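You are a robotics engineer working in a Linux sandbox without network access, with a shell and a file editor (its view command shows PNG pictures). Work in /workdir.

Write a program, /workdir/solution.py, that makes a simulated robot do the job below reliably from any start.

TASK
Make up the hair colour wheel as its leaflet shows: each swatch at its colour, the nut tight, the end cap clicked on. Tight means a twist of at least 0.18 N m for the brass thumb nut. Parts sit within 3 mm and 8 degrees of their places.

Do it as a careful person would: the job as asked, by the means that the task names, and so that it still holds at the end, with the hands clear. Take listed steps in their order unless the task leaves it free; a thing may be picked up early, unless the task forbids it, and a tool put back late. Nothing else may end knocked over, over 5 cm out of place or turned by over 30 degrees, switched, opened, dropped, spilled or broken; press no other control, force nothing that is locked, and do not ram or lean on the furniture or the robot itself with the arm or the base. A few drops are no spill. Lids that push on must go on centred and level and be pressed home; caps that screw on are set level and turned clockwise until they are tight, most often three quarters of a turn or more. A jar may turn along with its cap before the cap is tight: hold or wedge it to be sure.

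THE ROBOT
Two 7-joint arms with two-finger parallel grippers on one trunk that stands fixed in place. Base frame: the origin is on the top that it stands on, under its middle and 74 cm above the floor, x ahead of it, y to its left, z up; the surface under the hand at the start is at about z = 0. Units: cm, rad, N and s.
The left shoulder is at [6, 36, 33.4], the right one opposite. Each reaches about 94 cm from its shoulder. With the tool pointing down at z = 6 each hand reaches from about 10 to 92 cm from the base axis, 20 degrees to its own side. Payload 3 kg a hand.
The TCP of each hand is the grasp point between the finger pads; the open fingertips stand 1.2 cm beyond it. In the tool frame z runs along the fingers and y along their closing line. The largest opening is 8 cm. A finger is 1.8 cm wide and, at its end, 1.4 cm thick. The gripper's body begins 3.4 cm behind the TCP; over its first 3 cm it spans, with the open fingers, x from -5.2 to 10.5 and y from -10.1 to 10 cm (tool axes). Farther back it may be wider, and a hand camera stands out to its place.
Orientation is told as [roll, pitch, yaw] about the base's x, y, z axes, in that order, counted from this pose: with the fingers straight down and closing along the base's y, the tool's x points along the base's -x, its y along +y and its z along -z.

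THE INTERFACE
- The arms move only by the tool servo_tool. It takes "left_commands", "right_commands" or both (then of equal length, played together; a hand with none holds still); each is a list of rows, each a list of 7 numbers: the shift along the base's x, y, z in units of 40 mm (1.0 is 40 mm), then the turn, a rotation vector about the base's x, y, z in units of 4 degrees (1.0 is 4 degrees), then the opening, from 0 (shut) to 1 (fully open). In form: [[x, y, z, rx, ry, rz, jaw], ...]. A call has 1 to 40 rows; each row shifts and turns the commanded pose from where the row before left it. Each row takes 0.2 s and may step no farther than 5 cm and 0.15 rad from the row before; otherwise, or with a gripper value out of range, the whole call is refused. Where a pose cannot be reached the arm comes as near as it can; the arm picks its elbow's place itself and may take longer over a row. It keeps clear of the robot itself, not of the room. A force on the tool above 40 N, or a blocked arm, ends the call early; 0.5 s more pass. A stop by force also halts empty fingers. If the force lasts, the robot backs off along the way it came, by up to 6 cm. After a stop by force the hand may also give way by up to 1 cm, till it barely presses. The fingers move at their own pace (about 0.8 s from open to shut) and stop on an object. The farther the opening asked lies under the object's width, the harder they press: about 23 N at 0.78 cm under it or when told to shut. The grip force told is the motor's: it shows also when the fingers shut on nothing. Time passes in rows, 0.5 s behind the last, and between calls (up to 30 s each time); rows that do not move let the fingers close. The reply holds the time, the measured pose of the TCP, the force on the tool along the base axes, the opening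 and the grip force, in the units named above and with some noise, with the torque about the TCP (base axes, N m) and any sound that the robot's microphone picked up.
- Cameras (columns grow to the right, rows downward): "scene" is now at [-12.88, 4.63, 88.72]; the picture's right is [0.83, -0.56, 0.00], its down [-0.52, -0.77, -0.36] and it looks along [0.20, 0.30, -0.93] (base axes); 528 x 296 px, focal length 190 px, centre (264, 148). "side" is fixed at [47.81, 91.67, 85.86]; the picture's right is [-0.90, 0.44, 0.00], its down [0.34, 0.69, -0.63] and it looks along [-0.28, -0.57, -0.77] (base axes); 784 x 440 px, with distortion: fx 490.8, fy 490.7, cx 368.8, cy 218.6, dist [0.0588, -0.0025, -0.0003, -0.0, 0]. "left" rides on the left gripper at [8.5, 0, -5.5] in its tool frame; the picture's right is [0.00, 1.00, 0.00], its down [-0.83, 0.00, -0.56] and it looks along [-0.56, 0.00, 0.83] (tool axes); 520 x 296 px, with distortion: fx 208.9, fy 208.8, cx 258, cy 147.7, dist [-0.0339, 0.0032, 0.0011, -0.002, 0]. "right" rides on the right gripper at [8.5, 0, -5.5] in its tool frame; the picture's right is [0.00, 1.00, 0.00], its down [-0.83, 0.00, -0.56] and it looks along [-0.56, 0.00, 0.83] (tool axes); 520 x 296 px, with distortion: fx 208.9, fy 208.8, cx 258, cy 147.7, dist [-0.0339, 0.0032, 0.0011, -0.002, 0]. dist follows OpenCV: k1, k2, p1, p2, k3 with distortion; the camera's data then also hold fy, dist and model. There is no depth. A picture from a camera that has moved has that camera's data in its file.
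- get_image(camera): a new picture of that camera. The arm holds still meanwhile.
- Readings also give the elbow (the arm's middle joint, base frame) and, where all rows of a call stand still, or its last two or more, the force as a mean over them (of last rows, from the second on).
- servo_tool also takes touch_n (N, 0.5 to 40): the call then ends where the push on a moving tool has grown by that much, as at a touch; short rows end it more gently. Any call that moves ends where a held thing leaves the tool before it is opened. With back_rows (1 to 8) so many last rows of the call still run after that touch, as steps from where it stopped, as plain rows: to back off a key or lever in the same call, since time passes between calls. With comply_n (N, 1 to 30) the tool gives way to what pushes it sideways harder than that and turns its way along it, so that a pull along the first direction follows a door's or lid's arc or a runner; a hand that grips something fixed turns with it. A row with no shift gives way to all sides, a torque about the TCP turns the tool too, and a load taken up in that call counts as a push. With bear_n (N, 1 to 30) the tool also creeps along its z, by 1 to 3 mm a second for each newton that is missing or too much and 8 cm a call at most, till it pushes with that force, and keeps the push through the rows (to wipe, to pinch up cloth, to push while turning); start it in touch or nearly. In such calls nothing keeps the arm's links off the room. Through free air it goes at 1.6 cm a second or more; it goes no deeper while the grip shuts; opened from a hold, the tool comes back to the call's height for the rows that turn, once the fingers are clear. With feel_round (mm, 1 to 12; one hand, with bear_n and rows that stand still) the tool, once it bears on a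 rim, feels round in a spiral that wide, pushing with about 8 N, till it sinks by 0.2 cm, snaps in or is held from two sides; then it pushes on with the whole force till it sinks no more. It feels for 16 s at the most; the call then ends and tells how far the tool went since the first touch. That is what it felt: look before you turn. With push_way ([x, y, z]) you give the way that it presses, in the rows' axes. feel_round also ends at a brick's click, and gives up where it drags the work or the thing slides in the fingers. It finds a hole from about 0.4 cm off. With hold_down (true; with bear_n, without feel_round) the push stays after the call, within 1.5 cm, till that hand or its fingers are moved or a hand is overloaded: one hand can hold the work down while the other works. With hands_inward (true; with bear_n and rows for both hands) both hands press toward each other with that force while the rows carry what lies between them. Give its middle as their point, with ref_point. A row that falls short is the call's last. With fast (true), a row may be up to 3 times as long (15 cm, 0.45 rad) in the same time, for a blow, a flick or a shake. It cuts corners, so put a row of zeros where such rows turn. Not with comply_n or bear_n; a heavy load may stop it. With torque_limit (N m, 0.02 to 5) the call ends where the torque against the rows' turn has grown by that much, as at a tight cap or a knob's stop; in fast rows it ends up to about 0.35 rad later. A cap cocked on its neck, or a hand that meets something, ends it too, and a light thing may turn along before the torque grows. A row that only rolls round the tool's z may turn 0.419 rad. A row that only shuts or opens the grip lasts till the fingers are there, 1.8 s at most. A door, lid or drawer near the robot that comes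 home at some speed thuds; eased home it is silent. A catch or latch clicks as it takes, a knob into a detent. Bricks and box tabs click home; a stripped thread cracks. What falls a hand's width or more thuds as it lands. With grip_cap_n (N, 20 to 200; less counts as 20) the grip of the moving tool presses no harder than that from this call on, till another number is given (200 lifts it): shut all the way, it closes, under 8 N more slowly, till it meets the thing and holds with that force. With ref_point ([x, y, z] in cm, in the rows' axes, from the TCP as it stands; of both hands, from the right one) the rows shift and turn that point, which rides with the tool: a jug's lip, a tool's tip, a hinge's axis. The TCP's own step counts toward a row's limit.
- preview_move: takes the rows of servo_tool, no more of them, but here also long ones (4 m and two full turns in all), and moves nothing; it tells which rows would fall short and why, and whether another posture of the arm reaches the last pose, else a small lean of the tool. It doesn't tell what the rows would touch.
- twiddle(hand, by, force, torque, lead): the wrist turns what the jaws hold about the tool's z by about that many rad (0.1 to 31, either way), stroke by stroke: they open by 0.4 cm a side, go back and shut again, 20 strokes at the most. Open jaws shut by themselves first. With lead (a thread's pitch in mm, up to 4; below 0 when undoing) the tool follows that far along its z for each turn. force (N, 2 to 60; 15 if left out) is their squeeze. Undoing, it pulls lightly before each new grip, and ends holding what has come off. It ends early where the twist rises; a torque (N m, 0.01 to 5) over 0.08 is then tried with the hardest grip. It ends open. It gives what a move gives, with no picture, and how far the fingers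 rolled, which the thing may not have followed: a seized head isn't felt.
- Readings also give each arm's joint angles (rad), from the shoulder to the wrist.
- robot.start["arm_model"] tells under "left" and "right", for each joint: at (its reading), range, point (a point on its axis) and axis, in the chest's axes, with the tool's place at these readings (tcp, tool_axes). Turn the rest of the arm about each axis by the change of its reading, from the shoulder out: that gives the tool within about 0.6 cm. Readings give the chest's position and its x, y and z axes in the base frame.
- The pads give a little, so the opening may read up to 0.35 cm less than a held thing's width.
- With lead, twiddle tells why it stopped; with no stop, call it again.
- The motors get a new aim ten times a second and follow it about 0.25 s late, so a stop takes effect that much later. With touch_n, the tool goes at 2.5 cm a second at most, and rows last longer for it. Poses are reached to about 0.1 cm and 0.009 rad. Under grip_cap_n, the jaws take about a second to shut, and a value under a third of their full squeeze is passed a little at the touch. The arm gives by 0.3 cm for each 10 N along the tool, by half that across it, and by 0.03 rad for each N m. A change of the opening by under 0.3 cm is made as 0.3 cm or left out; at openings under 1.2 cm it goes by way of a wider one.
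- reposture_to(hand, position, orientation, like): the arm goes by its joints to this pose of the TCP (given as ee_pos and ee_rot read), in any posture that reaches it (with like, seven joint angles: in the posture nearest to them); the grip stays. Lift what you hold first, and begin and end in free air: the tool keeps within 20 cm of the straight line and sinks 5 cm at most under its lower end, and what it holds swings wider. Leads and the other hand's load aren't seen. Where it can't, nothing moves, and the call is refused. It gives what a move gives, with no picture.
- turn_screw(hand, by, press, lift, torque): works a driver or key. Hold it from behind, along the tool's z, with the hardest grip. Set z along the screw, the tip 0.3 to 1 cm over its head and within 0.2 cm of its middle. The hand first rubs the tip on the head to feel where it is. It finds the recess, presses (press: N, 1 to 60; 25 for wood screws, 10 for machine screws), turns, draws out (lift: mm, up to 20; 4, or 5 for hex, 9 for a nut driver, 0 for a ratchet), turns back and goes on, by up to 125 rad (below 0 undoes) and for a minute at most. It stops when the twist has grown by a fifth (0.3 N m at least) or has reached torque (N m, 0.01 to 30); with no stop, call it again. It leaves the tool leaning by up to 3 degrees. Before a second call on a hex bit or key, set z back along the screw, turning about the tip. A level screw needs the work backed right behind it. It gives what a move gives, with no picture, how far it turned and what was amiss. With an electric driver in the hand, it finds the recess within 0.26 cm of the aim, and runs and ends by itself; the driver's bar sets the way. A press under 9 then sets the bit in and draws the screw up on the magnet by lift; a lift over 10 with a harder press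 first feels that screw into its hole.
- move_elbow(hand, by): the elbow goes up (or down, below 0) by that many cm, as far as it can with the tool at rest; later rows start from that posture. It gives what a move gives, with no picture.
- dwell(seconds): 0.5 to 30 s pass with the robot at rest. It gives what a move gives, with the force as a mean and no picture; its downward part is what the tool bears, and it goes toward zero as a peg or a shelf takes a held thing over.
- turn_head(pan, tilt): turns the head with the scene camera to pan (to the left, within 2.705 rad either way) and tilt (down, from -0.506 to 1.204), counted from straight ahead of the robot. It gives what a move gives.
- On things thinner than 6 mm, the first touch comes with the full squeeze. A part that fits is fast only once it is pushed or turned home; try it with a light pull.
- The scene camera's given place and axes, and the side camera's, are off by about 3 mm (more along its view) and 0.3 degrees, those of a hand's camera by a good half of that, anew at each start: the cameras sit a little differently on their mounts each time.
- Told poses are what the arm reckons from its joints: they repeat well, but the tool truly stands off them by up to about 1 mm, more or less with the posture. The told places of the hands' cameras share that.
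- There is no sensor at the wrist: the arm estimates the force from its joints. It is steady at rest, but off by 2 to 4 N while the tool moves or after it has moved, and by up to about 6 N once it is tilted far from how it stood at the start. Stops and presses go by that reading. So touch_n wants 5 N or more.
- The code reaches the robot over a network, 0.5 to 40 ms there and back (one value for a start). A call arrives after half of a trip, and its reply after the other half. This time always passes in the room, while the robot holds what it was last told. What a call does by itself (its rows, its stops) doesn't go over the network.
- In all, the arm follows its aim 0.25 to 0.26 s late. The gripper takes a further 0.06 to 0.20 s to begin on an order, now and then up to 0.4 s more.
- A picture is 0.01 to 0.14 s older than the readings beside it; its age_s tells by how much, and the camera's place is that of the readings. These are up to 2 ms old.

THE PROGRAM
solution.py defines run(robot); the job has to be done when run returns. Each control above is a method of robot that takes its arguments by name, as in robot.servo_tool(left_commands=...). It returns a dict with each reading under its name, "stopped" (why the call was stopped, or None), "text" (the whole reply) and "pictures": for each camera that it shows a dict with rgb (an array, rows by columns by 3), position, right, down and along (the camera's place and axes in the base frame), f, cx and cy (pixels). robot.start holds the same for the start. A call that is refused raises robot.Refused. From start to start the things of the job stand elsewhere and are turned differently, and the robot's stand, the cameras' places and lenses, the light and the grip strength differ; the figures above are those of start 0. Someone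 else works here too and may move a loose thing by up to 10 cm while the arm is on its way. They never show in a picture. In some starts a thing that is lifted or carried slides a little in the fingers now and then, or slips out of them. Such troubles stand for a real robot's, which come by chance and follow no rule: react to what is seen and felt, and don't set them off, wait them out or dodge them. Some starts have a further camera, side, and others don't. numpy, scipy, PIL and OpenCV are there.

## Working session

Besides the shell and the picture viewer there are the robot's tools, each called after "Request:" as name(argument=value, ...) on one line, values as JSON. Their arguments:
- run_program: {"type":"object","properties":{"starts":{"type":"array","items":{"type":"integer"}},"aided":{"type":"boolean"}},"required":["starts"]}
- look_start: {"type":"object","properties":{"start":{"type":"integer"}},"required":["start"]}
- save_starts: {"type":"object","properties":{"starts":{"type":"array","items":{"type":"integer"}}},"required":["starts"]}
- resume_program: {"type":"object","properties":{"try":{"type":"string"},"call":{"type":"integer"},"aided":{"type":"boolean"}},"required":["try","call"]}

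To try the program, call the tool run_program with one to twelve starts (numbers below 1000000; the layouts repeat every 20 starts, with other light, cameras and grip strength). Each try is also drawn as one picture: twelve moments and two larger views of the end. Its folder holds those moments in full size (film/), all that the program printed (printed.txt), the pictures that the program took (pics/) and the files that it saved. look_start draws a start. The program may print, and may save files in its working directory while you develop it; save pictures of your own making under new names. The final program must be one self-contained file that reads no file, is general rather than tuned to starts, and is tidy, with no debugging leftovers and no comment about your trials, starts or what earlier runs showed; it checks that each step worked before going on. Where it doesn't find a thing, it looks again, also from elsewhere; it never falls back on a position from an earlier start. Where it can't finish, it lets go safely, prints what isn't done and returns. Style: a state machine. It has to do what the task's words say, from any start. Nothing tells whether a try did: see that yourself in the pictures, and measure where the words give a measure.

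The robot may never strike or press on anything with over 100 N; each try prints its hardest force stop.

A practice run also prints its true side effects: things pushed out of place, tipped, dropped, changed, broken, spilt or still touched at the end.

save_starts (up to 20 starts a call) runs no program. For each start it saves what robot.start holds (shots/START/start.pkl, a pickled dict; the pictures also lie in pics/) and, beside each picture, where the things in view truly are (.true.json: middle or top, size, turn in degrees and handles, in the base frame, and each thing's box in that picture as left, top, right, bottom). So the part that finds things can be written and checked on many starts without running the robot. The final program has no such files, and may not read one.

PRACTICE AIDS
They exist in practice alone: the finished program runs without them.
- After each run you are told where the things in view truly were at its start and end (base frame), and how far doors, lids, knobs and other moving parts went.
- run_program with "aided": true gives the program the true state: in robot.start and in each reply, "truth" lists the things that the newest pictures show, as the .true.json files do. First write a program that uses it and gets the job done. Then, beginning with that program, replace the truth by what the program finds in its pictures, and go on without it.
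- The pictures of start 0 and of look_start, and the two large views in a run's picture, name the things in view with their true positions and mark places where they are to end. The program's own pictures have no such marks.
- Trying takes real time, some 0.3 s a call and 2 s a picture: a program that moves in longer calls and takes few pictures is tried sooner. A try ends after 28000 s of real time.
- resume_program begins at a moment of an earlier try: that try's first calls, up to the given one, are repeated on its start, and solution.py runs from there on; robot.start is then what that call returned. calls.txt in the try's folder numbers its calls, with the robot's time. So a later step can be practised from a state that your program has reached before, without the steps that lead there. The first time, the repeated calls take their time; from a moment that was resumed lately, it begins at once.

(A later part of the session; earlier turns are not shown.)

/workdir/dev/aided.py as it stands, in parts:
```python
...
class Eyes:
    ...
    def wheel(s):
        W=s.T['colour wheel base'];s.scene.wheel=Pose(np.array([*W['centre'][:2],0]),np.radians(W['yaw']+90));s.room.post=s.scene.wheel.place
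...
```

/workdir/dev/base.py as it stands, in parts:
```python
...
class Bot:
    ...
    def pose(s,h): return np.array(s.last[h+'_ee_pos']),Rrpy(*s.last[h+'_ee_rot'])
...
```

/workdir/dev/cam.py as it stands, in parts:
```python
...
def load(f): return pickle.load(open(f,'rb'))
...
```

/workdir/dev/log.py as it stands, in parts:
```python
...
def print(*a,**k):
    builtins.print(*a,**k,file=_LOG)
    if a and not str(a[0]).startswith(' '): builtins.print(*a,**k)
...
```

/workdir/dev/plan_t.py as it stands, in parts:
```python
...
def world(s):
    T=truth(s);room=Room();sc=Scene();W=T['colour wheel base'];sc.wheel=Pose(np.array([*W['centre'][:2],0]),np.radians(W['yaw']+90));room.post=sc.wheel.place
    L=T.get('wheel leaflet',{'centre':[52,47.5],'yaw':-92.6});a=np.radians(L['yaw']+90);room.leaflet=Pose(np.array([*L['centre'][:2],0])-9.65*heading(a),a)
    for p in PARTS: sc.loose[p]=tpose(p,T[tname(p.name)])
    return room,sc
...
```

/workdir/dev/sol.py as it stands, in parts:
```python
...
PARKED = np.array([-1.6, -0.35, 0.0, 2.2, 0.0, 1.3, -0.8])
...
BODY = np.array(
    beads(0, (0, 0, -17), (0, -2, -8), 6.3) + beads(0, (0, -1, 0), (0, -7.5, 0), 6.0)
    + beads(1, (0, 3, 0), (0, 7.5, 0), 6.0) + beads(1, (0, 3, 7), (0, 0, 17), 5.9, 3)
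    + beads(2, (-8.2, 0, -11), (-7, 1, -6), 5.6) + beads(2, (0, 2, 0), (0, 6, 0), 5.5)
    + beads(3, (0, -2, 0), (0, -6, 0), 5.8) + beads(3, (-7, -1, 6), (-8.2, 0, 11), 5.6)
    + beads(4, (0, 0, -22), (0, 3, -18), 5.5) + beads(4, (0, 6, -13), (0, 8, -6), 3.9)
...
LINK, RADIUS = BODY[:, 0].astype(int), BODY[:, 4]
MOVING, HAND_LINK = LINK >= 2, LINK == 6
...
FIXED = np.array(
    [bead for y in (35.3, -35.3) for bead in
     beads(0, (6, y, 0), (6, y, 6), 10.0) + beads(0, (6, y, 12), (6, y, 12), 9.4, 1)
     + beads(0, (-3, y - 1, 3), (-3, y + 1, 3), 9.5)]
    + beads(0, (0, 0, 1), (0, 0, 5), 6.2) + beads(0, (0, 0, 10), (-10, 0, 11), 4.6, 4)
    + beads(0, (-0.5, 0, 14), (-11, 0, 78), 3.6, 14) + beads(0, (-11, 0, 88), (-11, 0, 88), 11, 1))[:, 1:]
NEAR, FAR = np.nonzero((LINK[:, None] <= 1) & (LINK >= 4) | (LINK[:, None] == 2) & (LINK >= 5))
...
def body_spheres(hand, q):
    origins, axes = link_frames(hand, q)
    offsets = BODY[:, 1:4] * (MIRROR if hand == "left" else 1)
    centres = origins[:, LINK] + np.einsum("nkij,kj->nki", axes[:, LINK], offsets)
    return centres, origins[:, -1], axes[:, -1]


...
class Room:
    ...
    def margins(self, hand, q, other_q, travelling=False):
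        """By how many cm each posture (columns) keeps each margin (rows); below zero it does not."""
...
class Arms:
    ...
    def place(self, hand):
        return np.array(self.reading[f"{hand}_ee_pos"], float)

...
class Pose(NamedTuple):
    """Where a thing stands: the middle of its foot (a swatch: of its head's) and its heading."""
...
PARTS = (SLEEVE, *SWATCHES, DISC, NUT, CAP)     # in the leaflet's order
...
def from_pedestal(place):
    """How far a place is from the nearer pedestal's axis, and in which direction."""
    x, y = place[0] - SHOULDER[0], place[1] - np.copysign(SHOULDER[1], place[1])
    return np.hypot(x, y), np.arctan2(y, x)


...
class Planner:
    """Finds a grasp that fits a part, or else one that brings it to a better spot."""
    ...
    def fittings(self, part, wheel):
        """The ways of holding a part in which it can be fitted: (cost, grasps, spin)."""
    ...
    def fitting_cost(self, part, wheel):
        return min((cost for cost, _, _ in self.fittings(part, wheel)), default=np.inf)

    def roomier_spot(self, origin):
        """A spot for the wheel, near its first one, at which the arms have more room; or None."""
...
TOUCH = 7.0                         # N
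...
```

Request:
run_program(starts=[0,1,3,5,7,9,11,12], aided=true)

```text
start 0: the program crashed; ended at 405 s after 296 calls; force stops 0; side effects: swatch blue is still touched; picture: runs/031_start0/film.png
truly, at the start (base frame, cm): colour wheel base middle [26.5, 29.9, 3.6], turned -94.0 degrees; black hair swatch middle [9.6, 11.5, 0.8], turned -90.0 degrees; brown hair swatch middle [34.2, 48.6, 0.8], turned -131.0 degrees; red hair swatch middle [28.9, 2.8, 0.8], turned -122.0 degrees; orange hair swatch middle [9.4, 50.6, 0.8], turned -151.0 degrees; gold hair swatch middle [16.1, -1.1, 0.8], turned -58.0 degrees; white hair swatch middle [3.9, 60.6, 0.8], turned 54.0 degrees; grey hair swatch middle [19.2, 10.3, 0.8], turned -112.0 degrees; blue hair swatch middle [19.4, 53.3, 0.8], turned 58.0 degrees; green hair swatch middle [33.8, 62.0, 0.8], turned 167.0 degrees; purple hair swatch middle [47.7, 10.9, 0.8], turned 147.0 degrees; spacer sleeve middle [21.9, 46.9, 0.8], turned -6.0 degrees; clamp disc middle [19.0, -11.5, 0.8], turned 94.0 degrees; brass thumb nut middle [9.6, 6.5, 0.7], turned -59.0 degrees; pink end cap middle [26.8, 63.6, 0.9], turned 42.0 degrees; wheel leaflet middle [52.7, 39.0, 13.3], turned -90.0 degrees
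truly, at the end (base frame, cm): colour wheel base middle [26.5, 29.8, 3.6], turned -94.0 degrees; black hair swatch middle [34.2, 29.3, 2.4], turned -94.0 degrees; brown hair swatch middle [32.4, 24.8, 2.4], turned -130.0 degrees; red hair swatch middle [28.3, 22.4, 2.4], turned -166.0 degrees; orange hair swatch middle [23.6, 22.7, 2.4], turned 158.0 degrees; gold hair swatch middle [20.0, 25.8, 2.4], turned 122.0 degrees; white hair swatch middle [18.8, 30.4, 2.4], turned 86.0 degrees; grey hair swatch middle [20.6, 34.8, 2.4], turned 50.0 degrees; blue hair swatch middle [24.9, 36.9, 8.9], turned 15.0 degrees; green hair swatch middle [33.8, 62.0, 0.8], turned 167.0 degrees; purple hair swatch middle [47.7, 10.9, 0.8], turned 147.0 degrees; spacer sleeve middle [26.5, 29.8, 2.4], turned -109.0 degrees; clamp disc middle [19.0, -11.5, 0.8], turned 94.0 degrees; brass thumb nut middle [9.6, 6.5, 0.7], turned -59.0 degrees; pink end cap middle [26.8, 63.6, 0.9], turned 42.0 degrees; wheel leaflet middle [52.7, 39.0, 13.3], turned -90.0 degrees
!! in-hand brown [-0.16  0.01 -0.52] 5
!! insert brown 0.25 0.83 0.84
!! insert brown -0.25 0.52 0.52
brown: it does not go into its pocket
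!! moved hover brown brown hair swatch [32.3, 25.0, 8.6] [34.4, 11.9, 0.8] 40.0 1
blue: the arm cannot get there in this posture
!! moved hover blue blue hair swatch [25.1, 37.9, 8.8] [30.0, 12.4, 0.8] 53.0 1
blue: the arm cannot get there in this posture
Traceback (most recent call last):
  File "solution.py", line 1164, in run
    try: JOB.run()
         ~~~~~~~^^
  File "solution.py", line 789, in run
    state = state()
  File "solution.py", line 1069, in recover
    stage = self.planner.staging(self.part, self.plan.grasp, fittings, self.scene.wheel.place)
  File "solution.py", line 707, in staging
    cost += round_cost or self.direct(part, pose, fittings[:3], grasp.hand)[0]
                          ~~~~~~~~~~~^^^^^^^^^^^^^^^^^^^^^^^^^^^^^^^^^^^^^^
  File "solution.py", line 671, in direct
    return min(options, key=lambda option: option[0])
ValueError: min() iterable argument is empty

start 1: the program ran to its end; ended at 826 s after 475 calls; force stops 0; side effects: none; picture: runs/031_start1/film.png
truly, at the start (base frame, cm): colour wheel base middle [34.9, 37.2, 3.6], turned -88.0 degrees; black hair swatch middle [7.0, 23.0, 0.8], turned -8.0 degrees; brown hair swatch middle [41.9, 56.0, 0.8], turned -31.0 degrees; red hair swatch middle [40.4, 13.7, 0.8], turned 97.0 degrees; orange hair swatch middle [16.1, 44.7, 0.8], turned 138.0 degrees; gold hair swatch middle [10.0, 1.7, 0.8], turned 36.0 degrees; white hair swatch middle [5.1, 64.3, 0.8], turned 13.0 degrees; grey hair swatch middle [20.3, 17.4, 0.8], turned -73.0 degrees; blue hair swatch middle [34.0, 60.5, 0.8], turned -125.0 degrees; green hair swatch middle [19.6, 71.9, 0.8], turned 55.0 degrees; purple hair swatch middle [29.6, 15.7, 0.8], turned 156.0 degrees; spacer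 sleeve middle [10.4, 66.5, 0.8], turned 152.0 degrees; clamp disc middle [43.4, -7.4, 0.8], turned 146.0 degrees; brass thumb nut middle [19.5, 6.9, 0.7], turned -150.0 degrees; pink end cap middle [39.9, 81.0, 0.9], turned 63.0 degrees; wheel leaflet middle [59.4, 35.5, 13.3], turned -90.0 degrees
truly, at the end (base frame, cm): colour wheel base middle [34.9, 37.2, 3.6], turned -88.0 degrees; black hair swatch middle [42.6, 37.5, 2.4], turned -88.0 degrees; brown hair swatch middle [41.3, 32.9, 2.4], turned -124.0 degrees; red hair swatch middle [37.5, 30.0, 2.4], turned -160.0 degrees; orange hair swatch middle [32.7, 29.8, 2.4], turned 164.0 degrees; gold hair swatch middle [28.8, 32.5, 2.4], turned 128.0 degrees; white hair swatch middle [27.2, 37.0, 2.4], turned 92.0 degrees; grey hair swatch middle [28.5, 41.5, 2.4], turned 56.0 degrees; blue hair swatch middle [32.2, 44.4, 2.4], turned 20.0 degrees; green hair swatch middle [37.0, 44.6, 2.4], turned -16.0 degrees; purple hair swatch middle [40.9, 42.0, 2.4], turned -52.0 degrees; spacer sleeve middle [34.8, 37.2, 2.4], turned 15.0 degrees; clamp disc middle [34.9, 37.3, 4.0], turned -78.0 degrees; brass thumb nut middle [34.9, 37.2, 5.5], turned 162.0 degrees; pink end cap middle [34.9, 37.2, 7.1], turned 2.0 degrees
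!! in-hand black [-0.08 -0.04 -0.9 ] 7
!! insert black 0.25 0.92 0.94
!! insert black -0.25 0.91 0.69
!! seat black [-0.24 -0.06  0.  ] 0.0 6
black: it does not sit in its place
!! found black hair swatch [42.4, 37.4, 2.7] 6
black: the left arm was stopped on its way: stopped (left hand): the held thing left the tool; the commanded pose is now the measured one
!! found black hair swatch [44.5, 40.5, 2.4] 1
!! in-hand red [-0.07 -0.05 -0.68] 6
!! insert red 0.25 0.87 0.86
!! insert red -0.25 0.86 0.87
red: it does not go into its pocket
!! moved hover red red hair swatch [37.4, 30.0, 8.5] [30.6, 56.8, 0.8] 107.0 1
gold: it is not in the fingers, which stand 0.0 cm apart
!! found gold hair swatch [36.1, 13.4, 0.8] 1
Done: the wheel is made up.
!! real 373 sim 825.9

start 3: the program ran to its end; ended at 946 s after 438 calls; force stops 3, the hardest at 40 N; side effects: none; picture: runs/031_start3/film.png
truly, at the start (base frame, cm): colour wheel base middle [27.4, -4.8, 3.6], turned -93.0 degrees; black hair swatch middle [14.5, -21.8, 0.8], turned -92.0 degrees; brown hair swatch middle [33.9, 15.9, 0.8], turned -170.0 degrees; red hair swatch middle [29.8, -31.3, 0.8], turned -75.0 degrees; orange hair swatch middle [8.1, 8.5, 0.8], turned -58.0 degrees; gold hair swatch middle [22.3, -39.1, 0.8], turned 124.0 degrees; white hair swatch middle [22.0, 26.2, 0.8], turned -70.0 degrees; grey hair swatch middle [26.1, -24.3, 0.8], turned -101.0 degrees; blue hair swatch middle [22.7, 13.3, 0.8], turned -95.0 degrees; green hair swatch middle [43.8, 17.5, 0.8], turned -43.0 degrees; purple hair swatch middle [35.6, -25.1, 0.8], turned -105.0 degrees; spacer sleeve middle [46.2, 9.3, 0.8], turned 65.0 degrees; clamp disc middle [36.7, -49.3, 0.8], turned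 26.0 degrees; brass thumb nut middle [17.2, -47.6, 0.7], turned -154.0 degrees; pink end cap middle [31.2, 31.8, 0.9], turned -102.0 degrees; wheel leaflet middle [54.5, -16.6, 13.3], turned -94.0 degrees
truly, at the end (base frame, cm): colour wheel base middle [27.3, -3.8, 3.6], turned -97.0 degrees; black hair swatch middle [34.9, -4.7, 2.4], turned -97.0 degrees; brown hair swatch middle [32.9, -9.0, 2.4], turned -133.0 degrees; red hair swatch middle [28.8, -11.3, 2.4], turned -169.0 degrees; orange hair swatch middle [24.1, -10.8, 2.4], turned 155.0 degrees; gold hair swatch middle [20.6, -7.6, 2.4], turned 119.0 degrees; white hair swatch middle [19.6, -3.0, 2.4], turned 83.0 degrees; grey hair swatch middle [21.6, 1.4, 2.4], turned 47.0 degrees; blue hair swatch middle [25.7, 3.7, 2.4], turned 11.0 degrees; green hair swatch middle [30.4, 3.2, 2.4], turned -25.0 degrees; purple hair swatch middle [33.9, 0.0, 2.4], turned -61.0 degrees; spacer sleeve middle [27.3, -3.8, 2.4], turned -140.0 degrees; clamp disc middle [27.3, -3.8, 4.0], turned 21.0 degrees; brass thumb nut middle [27.3, -3.8, 5.5], turned -42.0 degrees; pink end cap middle [31.2, 31.8, 0.9], turned -102.0 degrees
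!! catch sleeve 4.85
!! in-hand black [-0.05  0.05 -0.5 ] 5
!! insert black 0.25 0.8 0.82
!! insert black -0.25 0.52 0.52
black: it does not go into its pocket
!! moved hover black black hair swatch [35.1, -5.2, 8.5] [48.9, 15.2, 0.8] 123.0 1
!! insert black 0.25 0.66 0.66
!! insert black -0.25 0.36 0.1
brown: it is not in the fingers, which stand 0.0 cm apart
!! found brown hair swatch [35.0, 10.8, 0.8] 1
!! in-hand red [-0.25  0.   -0.74] 7
!! insert red 0.25 0.86 0.86
!! insert red -0.25 0.17 0.17
!! in-hand gold [-0.04 -0.06 -0.49] 5
!! insert gold 0.25 0.49 0.47
!! insert gold -0.25 0.77 0.78
gold: it does not go into its pocket
!! moved hover gold gold hair swatch [20.9, -8.9, 8.6] [35.4, 15.3, 0.8] -133.0 1
nut: it has moved
nut: it does not come tight
Not done: nut, cap
!! real 427 sim 945.6

start 5: the program ran to its end; ended at 82 s after 51 calls; force stops 0; side effects: none; picture: runs/031_start5/film.png
truly, at the start (base frame, cm): colour wheel base middle [28.5, 34.0, 3.6], turned -94.0 degrees; black hair swatch middle [19.6, 8.0, 0.8], turned -97.0 degrees; brown hair swatch middle [34.2, 54.8, 0.8], turned -167.0 degrees; red hair swatch middle [44.3, 14.6, 0.8], turned 68.0 degrees; orange hair swatch middle [21.0, 53.2, 0.8], turned -87.0 degrees; gold hair swatch middle [30.1, 7.3, 0.8], turned 111.0 degrees; white hair swatch middle [15.8, 69.5, 0.8], turned -34.0 degrees; grey hair swatch middle [17.3, 16.3, 0.8], turned 106.0 degrees; blue hair swatch middle [27.3, 62.2, 0.8], turned -166.0 degrees; green hair swatch middle [39.0, 63.2, 0.8], turned -98.0 degrees; purple hair swatch middle [29.6, 15.1, 0.8], turned -83.0 degrees; spacer sleeve middle [4.2, 48.1, 0.8], turned 48.0 degrees; clamp disc middle [43.3, -9.7, 0.8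], turned -154.0 degrees; brass thumb nut middle [25.3, -6.7, 0.7], turned -41.0 degrees; pink end cap middle [38.6, 76.5, 0.9], turned 29.0 degrees; wheel leaflet middle [58.3, 41.1, 13.3], turned -91.0 degrees
truly, at the end (base frame, cm): colour wheel base middle [28.5, 34.0, 3.6], turned -94.0 degrees; black hair swatch middle [19.6, 8.0, 0.8], turned -97.0 degrees; brown hair swatch middle [34.2, 54.8, 0.8], turned -167.0 degrees; red hair swatch middle [44.3, 14.6, 0.8], turned 68.0 degrees; orange hair swatch middle [21.0, 53.2, 0.8], turned -87.0 degrees; gold hair swatch middle [30.1, 7.3, 0.8], turned 111.0 degrees; white hair swatch middle [15.8, 69.5, 0.8], turned -34.0 degrees; grey hair swatch middle [17.3, 16.3, 0.8], turned 106.0 degrees; blue hair swatch middle [27.3, 62.2, 0.8], turned -166.0 degrees; green hair swatch middle [39.0, 63.2, 0.8], turned -98.0 degrees; purple hair swatch middle [29.6, 15.1, 0.8], turned -83.0 degrees; spacer sleeve middle [40.8, 69.3, 0.8], turned -129.0 degrees; clamp disc middle [43.3, -9.7, 0.8], turned -154.0 degrees; brass thumb nut middle [25.3, -6.7, 0.7], turned -41.0 degrees; pink end cap middle [38.6, 76.5, 0.9], turned 29.0 degrees; wheel leaflet middle [58.3, 41.1, 13.3], turned -91.0 degrees
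sleeve: it has moved
sleeve: the left arm was stopped on its way: stopped (left hand): the held thing left the tool; the commanded pose is now the measured one
!! tipped {'name': 'spacer sleeve', 'centre': [40.8, 69.3, 0.8], 'size': [2.2, 2.2, 1.6], 'yaw': -129.0, 'tilt': 180, 'foot_top_z': [0.0, 1.6]}
!! real 29 sim 81.6

start 7: the program ran to its end; ended at 698 s after 372 calls; force stops 0; side effects: none; picture: runs/031_start7/film.png
truly, at the start (base frame, cm): colour wheel base middle [31.0, 25.5, 3.6], turned -90.0 degrees; black hair swatch middle [25.4, 3.4, 0.8], turned -100.0 degrees; brown hair swatch middle [36.5, 46.1, 0.8], turned 169.0 degrees; red hair swatch middle [33.7, 0.5, 0.8], turned -160.0 degrees; orange hair swatch middle [22.2, 43.9, 0.8], turned 75.0 degrees; gold hair swatch middle [17.6, -7.1, 0.8], turned -169.0 degrees; white hair swatch middle [20.5, 63.9, 0.8], turned -125.0 degrees; grey hair swatch middle [6.1, 13.6, 0.8], turned 78.0 degrees; blue hair swatch middle [24.4, 55.9, 0.8], turned -45.0 degrees; green hair swatch middle [35.6, 58.1, 0.8], turned 70.0 degrees; purple hair swatch middle [34.3, 8.6, 0.8], turned 104.0 degrees; spacer sleeve middle [49.6, 53.8, 0.8], turned 96.0 degrees; clamp disc middle [6.3, -20.0, 0.8], turned -116.0 degrees; brass thumb nut middle [29.0, -15.4, 0.7], turned -143.0 degrees; pink end cap middle [13.7, 67.4, 0.9], turned 129.0 degrees; wheel leaflet middle [57.5, 21.1, 13.3], turned -84.0 degrees
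truly, at the end (base frame, cm): colour wheel base middle [31.0, 25.4, 3.6], turned -90.0 degrees; black hair swatch middle [38.6, 25.4, 2.4], turned -91.0 degrees; brown hair swatch middle [37.2, 20.9, 2.4], turned -126.0 degrees; red hair swatch middle [33.3, 18.1, 2.4], turned -162.0 degrees; orange hair swatch middle [28.5, 18.1, 2.4], turned 162.0 degrees; gold hair swatch middle [24.7, 20.9, 2.4], turned 126.0 degrees; white hair swatch middle [23.3, 25.3, 2.4], turned 90.0 degrees; grey hair swatch middle [24.7, 29.9, 2.4], turned 54.0 degrees; blue hair swatch middle [28.5, 32.7, 2.4], turned 18.0 degrees; green hair swatch middle [33.3, 32.7, 2.4], turned -18.0 degrees; purple hair swatch middle [37.2, 29.9, 2.4], turned -54.0 degrees; spacer sleeve middle [31.0, 25.4, 2.4], turned -44.0 degrees; clamp disc middle [30.9, 25.5, 4.0], turned 63.0 degrees; brass thumb nut middle [31.0, 25.4, 5.5], turned -43.0 degrees; pink end cap middle [31.0, 25.4, 7.1], turned -54.0 degrees
!! in-hand brown [-0.04 -0.04 -0.39] 3
purple: it is not in the fingers, which stand 0.0 cm apart
!! found purple hair swatch [36.4, 0.5, 0.8] 1
purple: the left arm was stopped on its way: stopped (left hand): the held thing left the tool; the commanded pose is now the measured one
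!! found purple hair swatch [38.7, 5.1, 0.8] 1
disc: it has moved
Done: the wheel is made up.
!! real 309 sim 698.5

start 9: the program ran to its end; ended at 870 s after 478 calls; force stops 1, the hardest at 40 N; side effects: none; picture: runs/031_start9/film.png
truly, at the start (base frame, cm): colour wheel base middle [31.0, -14.5, 3.6], turned -90.0 degrees; black hair swatch middle [25.1, -34.9, 0.8], turned -76.0 degrees; brown hair swatch middle [41.4, 7.3, 0.8], turned 116.0 degrees; red hair swatch middle [36.5, -41.4, 0.8], turned -104.0 degrees; orange hair swatch middle [5.6, -11.0, 0.8], turned -19.0 degrees; gold hair swatch middle [18.9, -42.9, 0.8], turned -47.0 degrees; white hair swatch middle [18.3, 12.2, 0.8], turned -170.0 degrees; grey hair swatch middle [10.2, -21.5, 0.8], turned 70.0 degrees; blue hair swatch middle [25.5, 6.4, 0.8], turned -49.0 degrees; green hair swatch middle [42.9, 14.7, 0.8], turned -115.0 degrees; purple hair swatch middle [42.0, -32.4, 0.8], turned 13.0 degrees; spacer sleeve middle [18.3, 28.0, 0.8], turned 98.0 degrees; clamp disc middle [45.2, -56.4, 0.8], turned -44.0 degrees; brass thumb nut middle [12.4, -54.8, 0.7], turned -44.0 degrees; pink end cap middle [26.3, 13.3, 0.9], turned 180.0 degrees; wheel leaflet middle [59.3, -5.5, 13.3], turned -91.0 degrees
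truly, at the end (base frame, cm): colour wheel base middle [30.9, -14.5, 3.6], turned -90.0 degrees; black hair swatch middle [38.6, -14.6, 2.4], turned -90.0 degrees; brown hair swatch middle [37.1, -19.1, 2.4], turned -127.0 degrees; red hair swatch middle [33.3, -21.9, 2.4], turned -162.0 degrees; orange hair swatch middle [28.5, -21.8, 2.4], turned 162.0 degrees; gold hair swatch middle [24.7, -19.1, 2.4], turned 126.0 degrees; white hair swatch middle [23.3, -14.5, 2.4], turned 90.0 degrees; grey hair swatch middle [24.8, -10.0, 2.4], turned 54.0 degrees; blue hair swatch middle [28.6, -7.2, 2.4], turned 18.0 degrees; green hair swatch middle [33.4, -7.2, 2.4], turned -18.0 degrees; purple hair swatch middle [37.2, -10.0, 2.4], turned -54.0 degrees; spacer sleeve middle [31.0, -14.6, 2.4], turned 16.0 degrees; clamp disc middle [31.0, -14.5, 4.0], turned 35.0 degrees; brass thumb nut middle [30.9, -14.5, 5.5], turned 175.0 degrees; pink end cap middle [30.9, -14.5, 7.1], turned 43.0 degrees
sleeve: it has moved
!! catch sleeve 4.77
!! in-hand black [ 0.03  0.02 -0.29] 3
!! insert orange 0.25 0.79 0.77
!! insert orange -0.25 0.79 0.8
orange: it does not go into its pocket
!! moved hover orange orange hair swatch [28.7, -21.8, 8.8] [36.9, 1.6, 0.8] -13.0 1
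!! in-hand gold [-0.01  0.06  0.03] 13
!! seat gold [ 0.72 -0.09  0.  ] 0.0 5
gold: it does not sit in its place
!! found gold hair swatch [24.1, -19.4, 2.6] 5
!! in-hand blue [-0.04  0.05 -0.42] 4
!! insert blue 0.25 0.8 0.79
!! insert blue -0.25 0.77 0.8
blue: it does not go into its pocket
!! moved hover blue blue hair swatch [28.6, -7.2, 8.5] [40.3, 3.4, 0.8] -108.0 1
!! in-hand green [-0.07 -0.   -0.33] 3
!! catch nut 2.41
Done: the wheel is made up.
!! real 381 sim 869.7

start 11: the program ran to its end; ended at 715 s after 378 calls; force stops 0; side effects: none; picture: runs/031_start11/film.png
truly, at the start (base frame, cm): colour wheel base middle [31.0, 35.5, 3.6], turned -90.0 degrees; black hair swatch middle [27.4, 6.2, 0.8], turned 163.0 degrees; brown hair swatch middle [38.6, 54.3, 0.8], turned 112.0 degrees; red hair swatch middle [37.6, 9.1, 0.8], turned -75.0 degrees; orange hair swatch middle [13.4, 47.9, 0.8], turned -20.0 degrees; gold hair swatch middle [15.4, 8.8, 0.8], turned 86.0 degrees; white hair swatch middle [14.0, 57.2, 0.8], turned -64.0 degrees; grey hair swatch middle [15.8, 17.1, 0.8], turned -115.0 degrees; blue hair swatch middle [22.0, 64.3, 0.8], turned -100.0 degrees; green hair swatch middle [28.0, 52.5, 0.8], turned -76.0 degrees; purple hair swatch middle [33.9, 17.8, 0.8], turned 8.0 degrees; spacer sleeve middle [32.2, 69.7, 0.8], turned 88.0 degrees; clamp disc middle [43.6, -7.8, 0.8], turned -130.0 degrees; brass thumb nut middle [16.0, -7.1, 0.7], turned 132.0 degrees; pink end cap middle [14.6, 77.8, 0.9], turned -4.0 degrees; wheel leaflet middle [57.8, 33.5, 13.3], turned -90.0 degrees
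truly, at the end (base frame, cm): colour wheel base middle [31.0, 35.5, 3.6], turned -90.0 degrees; black hair swatch middle [38.7, 35.4, 2.4], turned -90.0 degrees; brown hair swatch middle [37.2, 30.9, 2.4], turned -126.0 degrees; red hair swatch middle [33.3, 28.1, 2.4], turned -162.0 degrees; orange hair swatch middle [28.7, 28.1, 2.4], turned 163.0 degrees; gold hair swatch middle [24.8, 30.9, 2.4], turned 126.0 degrees; white hair swatch middle [23.3, 35.4, 2.4], turned 90.0 degrees; grey hair swatch middle [24.8, 40.0, 2.4], turned 54.0 degrees; blue hair swatch middle [28.6, 42.8, 2.4], turned 18.0 degrees; green hair swatch middle [33.3, 42.8, 2.4], turned -18.0 degrees; purple hair swatch middle [37.2, 40.0, 2.4], turned -54.0 degrees; spacer sleeve middle [30.9, 35.4, 2.4], turned 108.0 degrees; clamp disc middle [31.0, 35.5, 4.0], turned 10.0 degrees; brass thumb nut middle [31.0, 35.5, 5.5], turned 83.0 degrees; pink end cap middle [31.0, 35.5, 7.1], turned 176.0 degrees
Done: the wheel is made up.
!! real 325 sim 715.1

start 12: the program ran to its end; ended at 701 s after 364 calls; force stops 1, the hardest at 40 N; side effects: none; picture: runs/031_start12/film.png
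truly, at the start (base frame, cm): colour wheel base middle [31.0, 25.5, 3.6], turned -90.0 degrees; black hair swatch middle [23.1, 9.0, 0.8], turned 98.0 degrees; brown hair swatch middle [29.0, 54.3, 0.8], turned -82.0 degrees; red hair swatch middle [30.9, -1.0, 0.8], turned -115.0 degrees; orange hair swatch middle [30.2, 43.5, 0.8], turned -103.0 degrees; gold hair swatch middle [16.1, -5.3, 0.8], turned -5.0 degrees; white hair swatch middle [22.2, 60.8, 0.8], turned 134.0 degrees; grey hair swatch middle [11.6, 10.3, 0.8], turned 162.0 degrees; blue hair swatch middle [14.3, 46.2, 0.8], turned -134.0 degrees; green hair swatch middle [40.2, 56.4, 0.8], turned -10.0 degrees; purple hair swatch middle [36.5, 9.0, 0.8], turned 82.0 degrees; spacer sleeve middle [39.8, 47.9, 0.8], turned -85.0 degrees; clamp disc middle [42.3, -12.1, 0.8], turned -173.0 degrees; brass thumb nut middle [24.9, -12.3, 0.7], turned -45.0 degrees; pink end cap middle [45.6, 67.8, 0.9], turned 8.0 degrees; wheel leaflet middle [58.2, 23.3, 13.3], turned -91.0 degrees
truly, at the end (base frame, cm): colour wheel base middle [31.0, 25.4, 3.6], turned -90.0 degrees; black hair swatch middle [38.7, 25.3, 2.4], turned -90.0 degrees; brown hair swatch middle [37.3, 20.9, 2.4], turned -126.0 degrees; red hair swatch middle [33.5, 18.1, 2.4], turned -162.0 degrees; orange hair swatch middle [28.7, 18.1, 2.4], turned 162.0 degrees; gold hair swatch middle [24.9, 20.8, 2.4], turned 126.0 degrees; white hair swatch middle [23.3, 25.3, 2.4], turned 90.0 degrees; grey hair swatch middle [24.8, 29.8, 2.4], turned 54.0 degrees; blue hair swatch middle [28.6, 32.7, 2.4], turned 18.0 degrees; green hair swatch middle [33.4, 32.7, 2.4], turned -18.0 degrees; purple hair swatch middle [37.3, 29.9, 2.4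], turned -54.0 degrees; spacer sleeve middle [31.1, 25.3, 2.4], turned 116.0 degrees; clamp disc middle [31.1, 25.3, 4.0], turned 107.0 degrees; brass thumb nut middle [31.0, 25.4, 5.5], turned 113.0 degrees; pink end cap middle [31.0, 25.4, 7.1], turned -94.0 degrees
!! catch sleeve 4.75
!! catch cap 0.97
Done: the wheel is made up.
!! real 321 sim 700.7
```

```bash
cd /workdir && cat > dev/c.sh <<'E'
#!/bin/bash
sed 's/ T\[[^]]*\]//; s/; the commanded pose.*//; s/the force on the tool changed by as much as was asked/TOUCH/; s/ (left hand)//; s/ (right hand)//; s/stopped in row/row/; s/{.touch_n.: 7.0}/tn/; s/np.float64//g; s/the force on the tool passed its limit at/LIMIT/' | { if [ -z "$1" ]; then sed 's/ q\[[^]]*\]//'; else cat; fi; } | cut -c1-${2:-200}
E
chmod +x dev/c.sh; grep -B4 -m1 "cannot get there" runs/031_start0/log.txt | dev/c.sh q 600; echo; grep -B22 "does not come tight" runs/031_start3/log.txt | dev/c.sh; echo; for s in 1 3 5 7; do grep -B4 -A1 "not in the fingers\|on its way" runs/031_start$s/log.txt | dev/c.sh | cut -c1-170; echo; done
```

```text
  #261 t363.6 servo l  p[25.62,35.95,10.08] r[-0.016,-0.293,1.869] F[1.4,0.5,0.4] g1.43 q[-0.0,0.2,0.5,2.8,2.5,-0.5,-0.1] left hand out of reach,approached as far as the arm can: row 3 (row 3: the arm would meet the robot's body; short by 0.8 cm and 0.052 rad)
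  #262 pic left wheel blue
     TRUE wheel blue [25.1, 37.9, 8.8] 17.0 2 [7.8, 9.7]
  #263 preview left hand would fall short: row 1, 2, 3, 4, 5, 6, 7 (row 1: the arm would meet the robot's body; short by 0.7 cm and 0.0 rad; no clear posture reaches the last pose from here; it does with the tool turned by [-0.227, 0.122, 0.052] rad about the base axes)
blue: the arm cannot get there in this posture

  #415 pic left hover nut
     TRUE hover nut [35.1, -26.0, 0.7] 6.0 0 [0.0, 1.4]
     PLAN Grasp(hand='left', turn=(5.934119456780721), lean=0.0, skew=0.0, deep=False, drags=False) None
  #417 t619.5 servo l tn p[35.12,-26.02,3.27] r[-0.005,0.0,-0.351] F[0.3,-0.9,3.3] g3.94 
  #418 t621.5 servo l tn p[35.11,-26.01,1.75] r[0.004,0.0,-0.341] F[-0.3,1.1,1.4] g3.94 
  #419 t622.6 servo l  p[35.1,-26.01,1.74] r[0.004,0.0,-0.341] F[-0.4,0.9,1.6] g2.55 
  #420 t623.7 servo l  p[35.11,-25.97,7.7] r[0.0,0.005,-0.351] F[-0.4,-2.2,0.2] g2.55 
  #421 t625.0 repos l  p[41.04,-18.74,17.22] r[-0.136,-0.131,-0.305] F[0.6,-0.2,3.1] g2.55 dq 0.01 
  #422 t626.6 repos l  p[27.46,-4.92,9.81] r[0.002,-0.002,-0.698] F[1.2,-1.9,1.0] g2.55 dq 0.03 
  #423 pic left wheel nut
     TRUE wheel nut [27.5, -4.9, 8.8] -16.0 0 [8.1, 9.5]
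  #425 t627.7 servo l tn p[27.5,-4.89,9.26] r[0.003,-0.002,-0.696] F[1.3,-2.2,2.8] g2.55 
  #426 t630.6 servo l tn p[27.49,-4.86,7.28] r[0.0,0.007,-0.696] F[2.2,-1.3,3.8] g2.55 row 12: TOUCH
  #427 t694.1 twidd l {'by': 31.0,'force': 15,'torque': 0.3,'lead': 1.25} p[27.4,-4.86,7.07] r[0.002,0.0,1.208] F[-0.1,-2.0,3.5] g3.94 fingers rolled: 20.071 | strokes: 7
  #428 t754.0 twidd l {'by': 31.0,'force': 15,'torque': 0.3,'lead': 1.25} p[27.32,-4.59,7.05] r[-0.01,-0.012,1.202] F[1.4,-0.7,2.6] g4.03 fingers rolled: 15.708 | strokes: 6
  #429 t777.8 twidd l {'by': 31.0,'force': 15,'torque': 0.3,'lead': 1.25} p[27.3,-4.61,7.08] r[-0.014,0.009,2.876] F[0.9,-1.5,3.4] g3.93 fingers rolled: 2.129 | strokes: 3 | stopped: the twist at the 
  #430 t808.9 twidd l {'by': 31.0,'force': 15,'torque': 0.3,'lead': 1.25} p[27.33,-4.57,7.15] r[-0.005,0.021,-2.658] F[1.6,0.3,2.0] g3.94 fingers rolled: 1.833 | strokes: 5 | stopped: the twist at the
  #431 t826.6 twidd l {'by': 31.0,'force': 15,'torque': 0.3,'lead': 1.25} p[27.12,-4.42,7.52] r[-0.025,0.002,2.204] F[1.5,2.6,6.4] g0.75 stopped: LIMIT 40 N (the readings are from after the stop)
  #432 t905.3 twidd l {'by': 31.0,'force': 15,'torque': 0.3,'lead': 1.25} p[27.14,-3.95,8.15] r[0.002,0.037,-2.656] F[1.0,-0.8,3.2] g1.43 fingers rolled: 16.808 | strokes: 8 | stopped: it turns too ha
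  #433 t937.3 twidd l {'by': 31.0,'force': 15,'torque': 0.3,'lead': 1.25} p[27.19,-3.88,8.5] r[-0.031,-0.007,1.676] F[2.0,1.3,2.2] g0.0 stopped: LIMIT 40 N (the readings are from after the stop)
  #434 t937.9 servo l  p[27.17,-3.86,8.5] r[-0.031,-0.009,1.676] F[1.3,1.3,1.4] g0.0 row 1: LIMIT 40 N (the readings are from after the stop)
  #435 t938.6 servo l  p[27.55,-4.88,9.75] r[-0.031,-0.009,1.676] F[1.1,0.9,3.0] g0.0 
nut: it does not come tight

  #108 t164.3 servo l tn p[40.62,37.35,3.51] r[-0.002,-0.004,0.03] F[-0.9,-0.4,1.9] g2.11 row 7: TOUCH
  #109 t165.2 servo l  p[40.62,37.36,3.51] r[-0.002,-0.004,0.03] F[-1.2,-0.1,1.8] g1.44 
  #110 t166.3 servo l  p[40.49,37.29,9.41] r[0.0,0.003,0.04] F[0.2,-1.1,0.1] g1.44 
  #111 t167.7 repos l  p[42.49,42.15,10.88] r[-0.047,-0.028,0.26] F[-0.2,0.7,0.9] g0.0 dq 0.81 stopped: the held thing left the tool
black: the left arm was stopped on its way: stopped: the held thing left the tool
  #112 t168.8 servo l  p[42.4,42.06,10.87] r[-0.049,-0.028,0.258] F[-0.1,0.7,1.6] g2.5 
--
     PLAN Grasp(hand='left', turn=(3.141592653589793), lean=(0.0), skew=0.0, deep=False, drags=False) None
  #265 t388.3 servo l tn p[38.13,16.4,3.46] r[0.0,-0.002,-2.449] F[0.7,-0.1,1.0] g2.73 
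  #266 t390.3 servo l tn p[38.15,16.28,1.81] r[0.0,-0.002,-2.44] F[0.5,0.7,0.6] g2.73 
  #267 t391.4 servo l  p[38.15,16.28,1.8] r[0.0,-0.002,-2.44] F[0.6,0.8,0.5] g0.0 
gold: it is not in the fingers, which stand 0.0 cm apart
  #268 t392.3 servo l  p[38.15,16.28,1.8] r[0.0,-0.002,-2.44] F[0.4,0.5,0.6] g2.5 

     PLAN Grasp(hand='right', turn=(3.141592653589793), lean=(0.0), skew=0.0, deep=False, drags=False) None
  #126 t197.2 servo r tn p[33.56,17.58,3.46] r[0.002,0.0,1.747] F[0.2,0.4,0.1] g2.74 
  #127 t199.1 servo r tn p[33.59,17.65,1.76] r[-0.005,-0.002,1.745] F[-0.7,-0.6,0.7] g2.74 
  #128 t200.2 servo r  p[33.59,17.64,1.76] r[-0.005,-0.002,1.745] F[-0.6,-0.9,0.8] g0.0 
brown: it is not in the fingers, which stand 0.0 cm apart
  #129 t201.3 servo r  p[33.58,17.64,1.75] r[-0.005,-0.002,1.745] F[-0.5,-1.0,0.8] g2.5 

  #45 t70.7 servo l tn p[22.91,69.9,1.72] r[-0.005,0.002,-2.091] F[-2.0,0.3,-1.2] g3.44 
  #46 t71.8 servo l  p[22.92,69.9,1.72] r[-0.005,0.002,-2.091] F[-2.9,0.3,-1.0] g1.96 
  #47 t73.0 servo l  p[22.87,69.86,7.7] r[-0.002,-0.002,-2.098] F[-2.4,1.3,-1.5] g1.96 
  #48 t74.9 repos l  p[38.73,67.99,20.89] r[0.157,0.351,-2.01] F[-0.8,0.5,-1.0] g0.0 dq 0.97 heard: thud | stopped: the held thing left the tool
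sleeve: the left arm was stopped on its way: stopped: the held thing left the tool
  #49 t76.0 servo l  p[38.69,67.96,20.76] r[0.157,0.351,-2.009] F[-0.4,-0.1,-1.3] g3.2 

     PLAN Grasp(hand='left', turn=(0.0), lean=(0.17453292519943295), skew=0.0, deep=False, drags=False) None
  #247 t358.4 servo l tn p[35.65,8.89,3.58] r[-0.002,0.174,-2.892] F[0.2,-1.5,-0.7] g2.7 
  #248 t360.4 servo l tn p[35.87,9.03,1.9] r[-0.002,0.175,-2.901] F[-0.1,-1.4,-0.9] g2.7 
  #249 t361.7 servo l  p[35.91,9.07,1.9] r[-0.002,0.175,-2.901] F[-0.2,-1.3,-1.4] g0.0 
purple: it is not in the fingers, which stand 0.0 cm apart
  #250 t362.6 servo l  p[35.91,9.08,1.9] r[-0.002,0.175,-2.901] F[-0.2,-1.2,-1.4] g2.49 
--
  #259 t375.4 servo l tn p[37.82,-0.3,1.97] r[0.002,0.175,2.67] F[-1.0,-1.8,-2.1] g2.81 
  #260 t376.6 servo l  p[37.81,-0.3,1.96] r[-0.007,0.176,2.669] F[-0.8,-1.9,-1.8] g1.42 
  #261 t377.7 servo l  p[36.95,0.32,7.84] r[0.002,0.175,2.67] F[-0.8,-1.4,-1.8] g1.42 
  #262 t380.0 repos l  p[39.77,6.92,13.59] r[-0.002,0.007,-2.152] F[-1.6,-0.1,-1.0] g0.0 dq 0.73 heard: thud | stopped: the held thing left the tool
purple: the left arm was stopped on its way: stopped: the held thing left the tool
  #263 t380.9 servo l  p[39.73,6.77,13.53] r[-0.003,0.015,-2.155] F[-1.2,-0.2,-1.1] g2.49 
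```

```bash
cd /workdir && grep -n "hover blue\|wheel blue\|PLAN\|preview\|out of reach" runs/031_start0/log.txt | tail -12 | dev/c.sh q 330; sed -n '/#258/,/#261/p' runs/031_start0/log.txt | dev/c.sh q 230;  grep -c "out of reach\|preview" runs/03[01]*/log.txt; cd dev; cat > t.py <<'E'
from sol import *
from plan_t import world
import glob,pickle
np.set_printoptions(precision=2,suppress=True,linewidth=200)
room,sc=world(0);P=Planner(room,sc)
for p in PARTS: print(p.name,[(round(c,1),g[0].hand[0],round(np.degrees(g[0].turn)),round(np.degrees(g[0].lean))) for c,g,_ in P.fittings(p,sc.wheel)[:4]])
for f in sorted(glob.glob('../runs/031_start0/p*.pkl')):
    r=pickle.load(open(f,'rb'))[1]
    if r['tag']=='wheel blue':
        q=np.array(r['left_joint angles']);print(q,room.margins('left',q,PARKED)[:,0])
        c=body_spheres('left',q)[0][0];g=np.linalg.norm(c[NEAR]-c[FAR],axis=1)-RADIUS[NEAR]-RADIUS[FAR];k=np.argsort(g)[:3];print([(BODY[NEAR[i]],BODY[FAR[i]],g[i]) for i in k])
        g=cdist(c,FIXED[:,:3])-RADIUS[:,None]-FIXED[:,3];g[~MOVING]=99;i,j=np.unravel_index(g.argmin(),g.shape);print(BODY[i],c[i],FIXED[j],g.min())
E
timeout 200 python t.py
```

```text
299:  #261 t363.6 servo l  p[25.62,35.95,10.08] r[-0.016,-0.293,1.869] F[1.4,0.5,0.4] g1.43 q[-0.0,0.2,0.5,2.8,2.5,-0.5,-0.1] left hand out of reach,approached as far as the arm can: row 3 (row 3: the arm would meet the robot's body; short by 0.8 cm and 0.052 rad)
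300:  #262 pic left wheel blue
301:     TRUE wheel blue [25.1, 37.9, 8.8] 17.0 2 [7.8, 9.7]
302:  #263 preview left hand would fall short: row 1, 2, 3, 4, 5, 6, 7 (row 1: the arm would meet the robot's body; short by 0.7 cm and 0.0 rad; no clear posture reaches the last pose from here; it does with the tool turned by [-0.227, 0.122, 0.052] rad about the base axes)
320:  #281 pic right hover blue
321:!! moved hover blue blue hair swatch [25.1, 37.9, 8.8] [30.0, 12.4, 0.8] 53.0 1
322:     TRUE hover blue [30.0, 12.4, 0.8] 70.0 1 [0.0, 1.6]
323:     PLAN Grasp(hand='right', turn=(0.0), lean=(-0.3141592653589793), skew=0.0, deep=False, drags=False) None
334:  #293 t404.3 servo r  p[25.41,34.83,10.15] r[-0.002,-0.314,1.833] F[-0.7,-0.6,0.6] g1.43 q[1.0,0.8,0.3,1.7,-0.0,0.5,-0.6] right hand out of reach,approached as far as the arm can: row 2 (row 2: the arm would meet the robot's body; short by 0.5 cm and 0.017 rad)
335:  #294 pic right wheel blue
336:     TRUE wheel blue [24.8, 36.9, 8.9] 15.0 0 [8.1, 9.7]
337:  #295 preview right hand would fall short: row 2, 3, 4, 5, 6, 7 (row 2: the arm would meet the robot's body; short by 0.9 cm and 0.0 rad; no clear posture reaches the last pose from here; it does with the tool turned by [-0.227, 0.122, 0.052] rad about the base axes)
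  #258 reposture_to REFUSED it found no way there; nothing moved {'position': [25.13, 35.3, 10.07], 'orientation': [0.0, -0.31, 1.82], 'like': [0.03, 0.18, 0.51, 2.81, 2.47, -0.51, -0.14]}
  #259 t362.4 repos l  p[28.38,38.91,10.09] r[-0.068,-0.204,2.147] F[0.7,1.5,-1.0] g1.43 q[-0.1,0.1,0.3,2.7,2.6,-0.4,-0.2] dq 0.10 
  #260 reposture_to REFUSED it found no way there; nothing moved {'position': [25.13, 35.3, 10.07], 'orientation': [0.0, -0.31, 1.82], 'like': [0.03, 0.18, 0.51, 2.81, 2.47, -0.51, -0.14]}
  #261 t363.6 servo l  p[25.62,35.95,10.08] r[-0.016,-0.293,1.869] F[1.4,0.5,0.4] g1.43 q[-0.0,0.2,0.5,2.8,2.5,-0.5,-0.1] left hand out of reach,approached as far as the arm can: row 3 (row 3: the arm would meet the robot's body; 
runs/030_start18/log.txt:0
runs/030_start2/log.txt:0
runs/030_start4/log.txt:0
runs/030_start6/log.txt:0
runs/031_start0/log.txt:4
runs/031_start1/log.txt:0
runs/031_start11/log.txt:0
runs/031_start12/log.txt:0
runs/031_start3/log.txt:0
runs/031_start5/log.txt:0
runs/031_start7/log.txt:0
runs/031_start9/log.txt:0
sleeve [(np.float64(1.4), 'r', 0, 0), (np.float64(2.0), 'l', 0, 0)]
black [(np.float64(0.1), 'l', 0, 20), (np.float64(0.2), 'l', 0, 30), (np.float64(0.4), 'r', 0, 10), (np.float64(0.4), 'r', 0, 20)]
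brown [(np.float64(0.1), 'l', 0, 30), (np.float64(0.2), 'l', 0, 20), (np.float64(0.3), 'r', 180, 0), (np.float64(0.3), 'r', 0, 0)]
red [(np.float64(0.3), 'l', 0, 30), (np.float64(0.3), 'r', 180, 0), (np.float64(0.3), 'r', 180, -10), (np.float64(0.3), 'r', 180, -18)]
orange [(np.float64(0.8), 'r', 0, 30), (np.float64(0.9), 'r', 0, 20), (np.float64(1.0), 'r', 180, -18), (np.float64(1.1), 'r', 0, 10)]
gold [(np.float64(2.8), 'r', 0, -18), (np.float64(3.4), 'l', 0, -18), (np.float64(4.6), 'r', 0, -10), (np.float64(5.4), 'l', 0, -10)]
white [(np.float64(1.1), 'r', 0, -18), (np.float64(2.4), 'l', 0, -10), (np.float64(4.5), 'l', 0, -18), (np.float64(5.5), 'r', 0, -10)]
grey [(np.float64(1.0), 'r', 0, -18), (np.float64(1.8), 'l', 0, -10), (np.float64(3.6), 'l', 0, -18), (np.float64(5.9), 'r', 0, -10)]
blue [(np.float64(4.5), 'r', 0, -18), (np.float64(5.3), 'l', 0, -18), (np.float64(5.9), 'r', 0, -10), (np.float64(6.5), 'l', 0, -10)]
green [(np.float64(1.2), 'l', 180, -10), (np.float64(1.2), 'l', 0, 10), (np.float64(1.2), 'r', 0, -18), (np.float64(1.4), 'l', 0, -10)]
purple [(np.float64(0.2), 'l', 0, 30), (np.float64(0.9), 'l', 0, 20), (np.float64(1.0), 'r', 180, 0), (np.float64(1.0), 'r', 0, 0)]
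disc [(np.float64(1.4), 'r', 0, 0), (np.float64(1.8), 'l', 0, 0)]
nut [(np.float64(1.4), 'r', 0, 0), (np.float64(1.7), 'l', 0, 0)]
cap [(np.float64(1.4), 'r', 0, 0), (np.float64(2.1), 'l', 0, 0)]
[-0.02  0.16  0.51  2.81  2.47 -0.49 -0.15] [ 2.38  1.57 43.03  9.86 18.01 44.81 18.62 21.45  2.15]
[(array([  0. ,   0. ,   0. , -17. ,   6.3]), array([ 6. ,  0. , -8. , -5.6,  2.2]), np.float64(4.48292137138678)), (array([  0. ,   0. ,   0. , -17. ,   6.3]), array([ 6. ,  0. , -7.8, -9. ,  2.6]), np.float64(4.9182325197419985)), (array([ 0. ,  0. , -2. , -8. ,  6.3]), array([ 6. ,  0. , -7.8, -9. ,  2.6]), np.float64(7.126694683340693))]
[ 6.   0.  -8.  -5.6  2.2] [18.33 32.06 15.34] [ 6.  35.3 12.   9.4] 1.5748805251388998
[-1.61 -0.35  0.01  2.2   0.    1.3  -0.8 ] [ 15.3   22.6   43.44  39.65  43.16 181.89  11.41  22.81  20.88]
[(array([ 1. ,  0. ,  0. , 17. ,  5.9]), array([  4. ,   0. ,   0. , -22. ,   5.5]), np.float64(17.40105848370432)), (array([ 1. ,  0. ,  0. , 17. ,  5.9]), array([  4. ,   0. ,   3. , -18. ,   5.5]), np.float64(19.755093741586656)), (array([ 1. ,  0. ,  1.5, 12. ,  5.9]), array([  4. ,   0. ,   0. , -22. ,   5.5]), np.float64(19.782706576339507))]
[  2.   -8.2   0.  -11.    5.6] [ 6.25 28.97 52.76] [-6.15  0.   48.46  3.6 ] 22.60332211019447
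```

```bash
cd /workdir/dev; cat > t.py <<'E'
from sol import *
from plan_t import world
import time
for s in range(20):
    room,sc=world(s);P=Planner(room,sc)
    c=[P.fitting_cost(p,sc.wheel) for p in PARTS[:11]];o=f'{s} {sc.wheel.place[:2]} ped {from_pedestal(sc.wheel.place)[0]:.1f} max {max(c):.1f} {PARTS[np.argmax(c)].name} 2nd {sorted(c)[-2]:.1f}'
    if max(c)>2.5:
        t=time.time();sp=P.roomier_spot(sc.wheel.place)
        o+=f' -> {None if sp is None else (sp[:2].round(1),round(max(P.fitting_cost(p,Pose(sp,sc.wheel.yaw)) for p in PARTS[:11]),1))} {time.time()-t:.0f}s'
    print(o,flush=True)
E
timeout 500 python t.py
```

```text
0 [26.5 29.9] ped 21.4 max 4.5 blue 2nd 2.8 -> (array([29. , 27.7]), np.float64(0.5)) 14s
1 [34.9 37.2] ped 28.9 max 1.4 white 2nd 1.3
2 [25.8 40.8] ped 20.4 max inf sleeve 2nd inf -> (array([28.4, 42.9]), np.float64(1.7)) 9s
3 [27.4 -4.8] ped 37.8 max 0.2 gold 2nd 0.2
4 [32.  32.8] ped 26.2 max 0.9 grey 2nd 0.9
5 [28.5 34. ] ped 22.6 max 1.7 gold 2nd 1.7
6 [23.3 18.2] ped 24.8 max 0.3 grey 2nd 0.3
7 [31.  25.5] ped 27.1 max 0.4 grey 2nd 0.4
8 [27.  -7.5] ped 35.4 max 0.2 red 2nd 0.2
9 [ 31.  -14.5] ped 33.0 max 0.3 orange 2nd 0.3
10 [31.  -4.5] ped 40.2 max 0.2 purple 2nd 0.2
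11 [31.  35.5] ped 25.0 max 2.0 white 2nd 1.6
12 [31.  25.5] ped 27.1 max 0.4 grey 2nd 0.4
13 [ 34.2 -11.9] ped 37.1 max 0.2 white 2nd 0.2
14 [29.3 24.7] ped 25.9 max 0.4 gold 2nd 0.3
15 [32.7  4.5] ped 41.3 max 0.2 red 2nd 0.2
16 [32.   0.4] ped 44.1 max 0.2 black 2nd 0.1
17 [ 24.9 -14.2] ped 28.9 max 0.3 orange 2nd 0.3
18 [30.7 -3.7] ped 40.7 max 0.2 purple 2nd 0.1
19 [33.1 35. ] ped 27.1 max 1.2 sleeve 2nd 1.2
```

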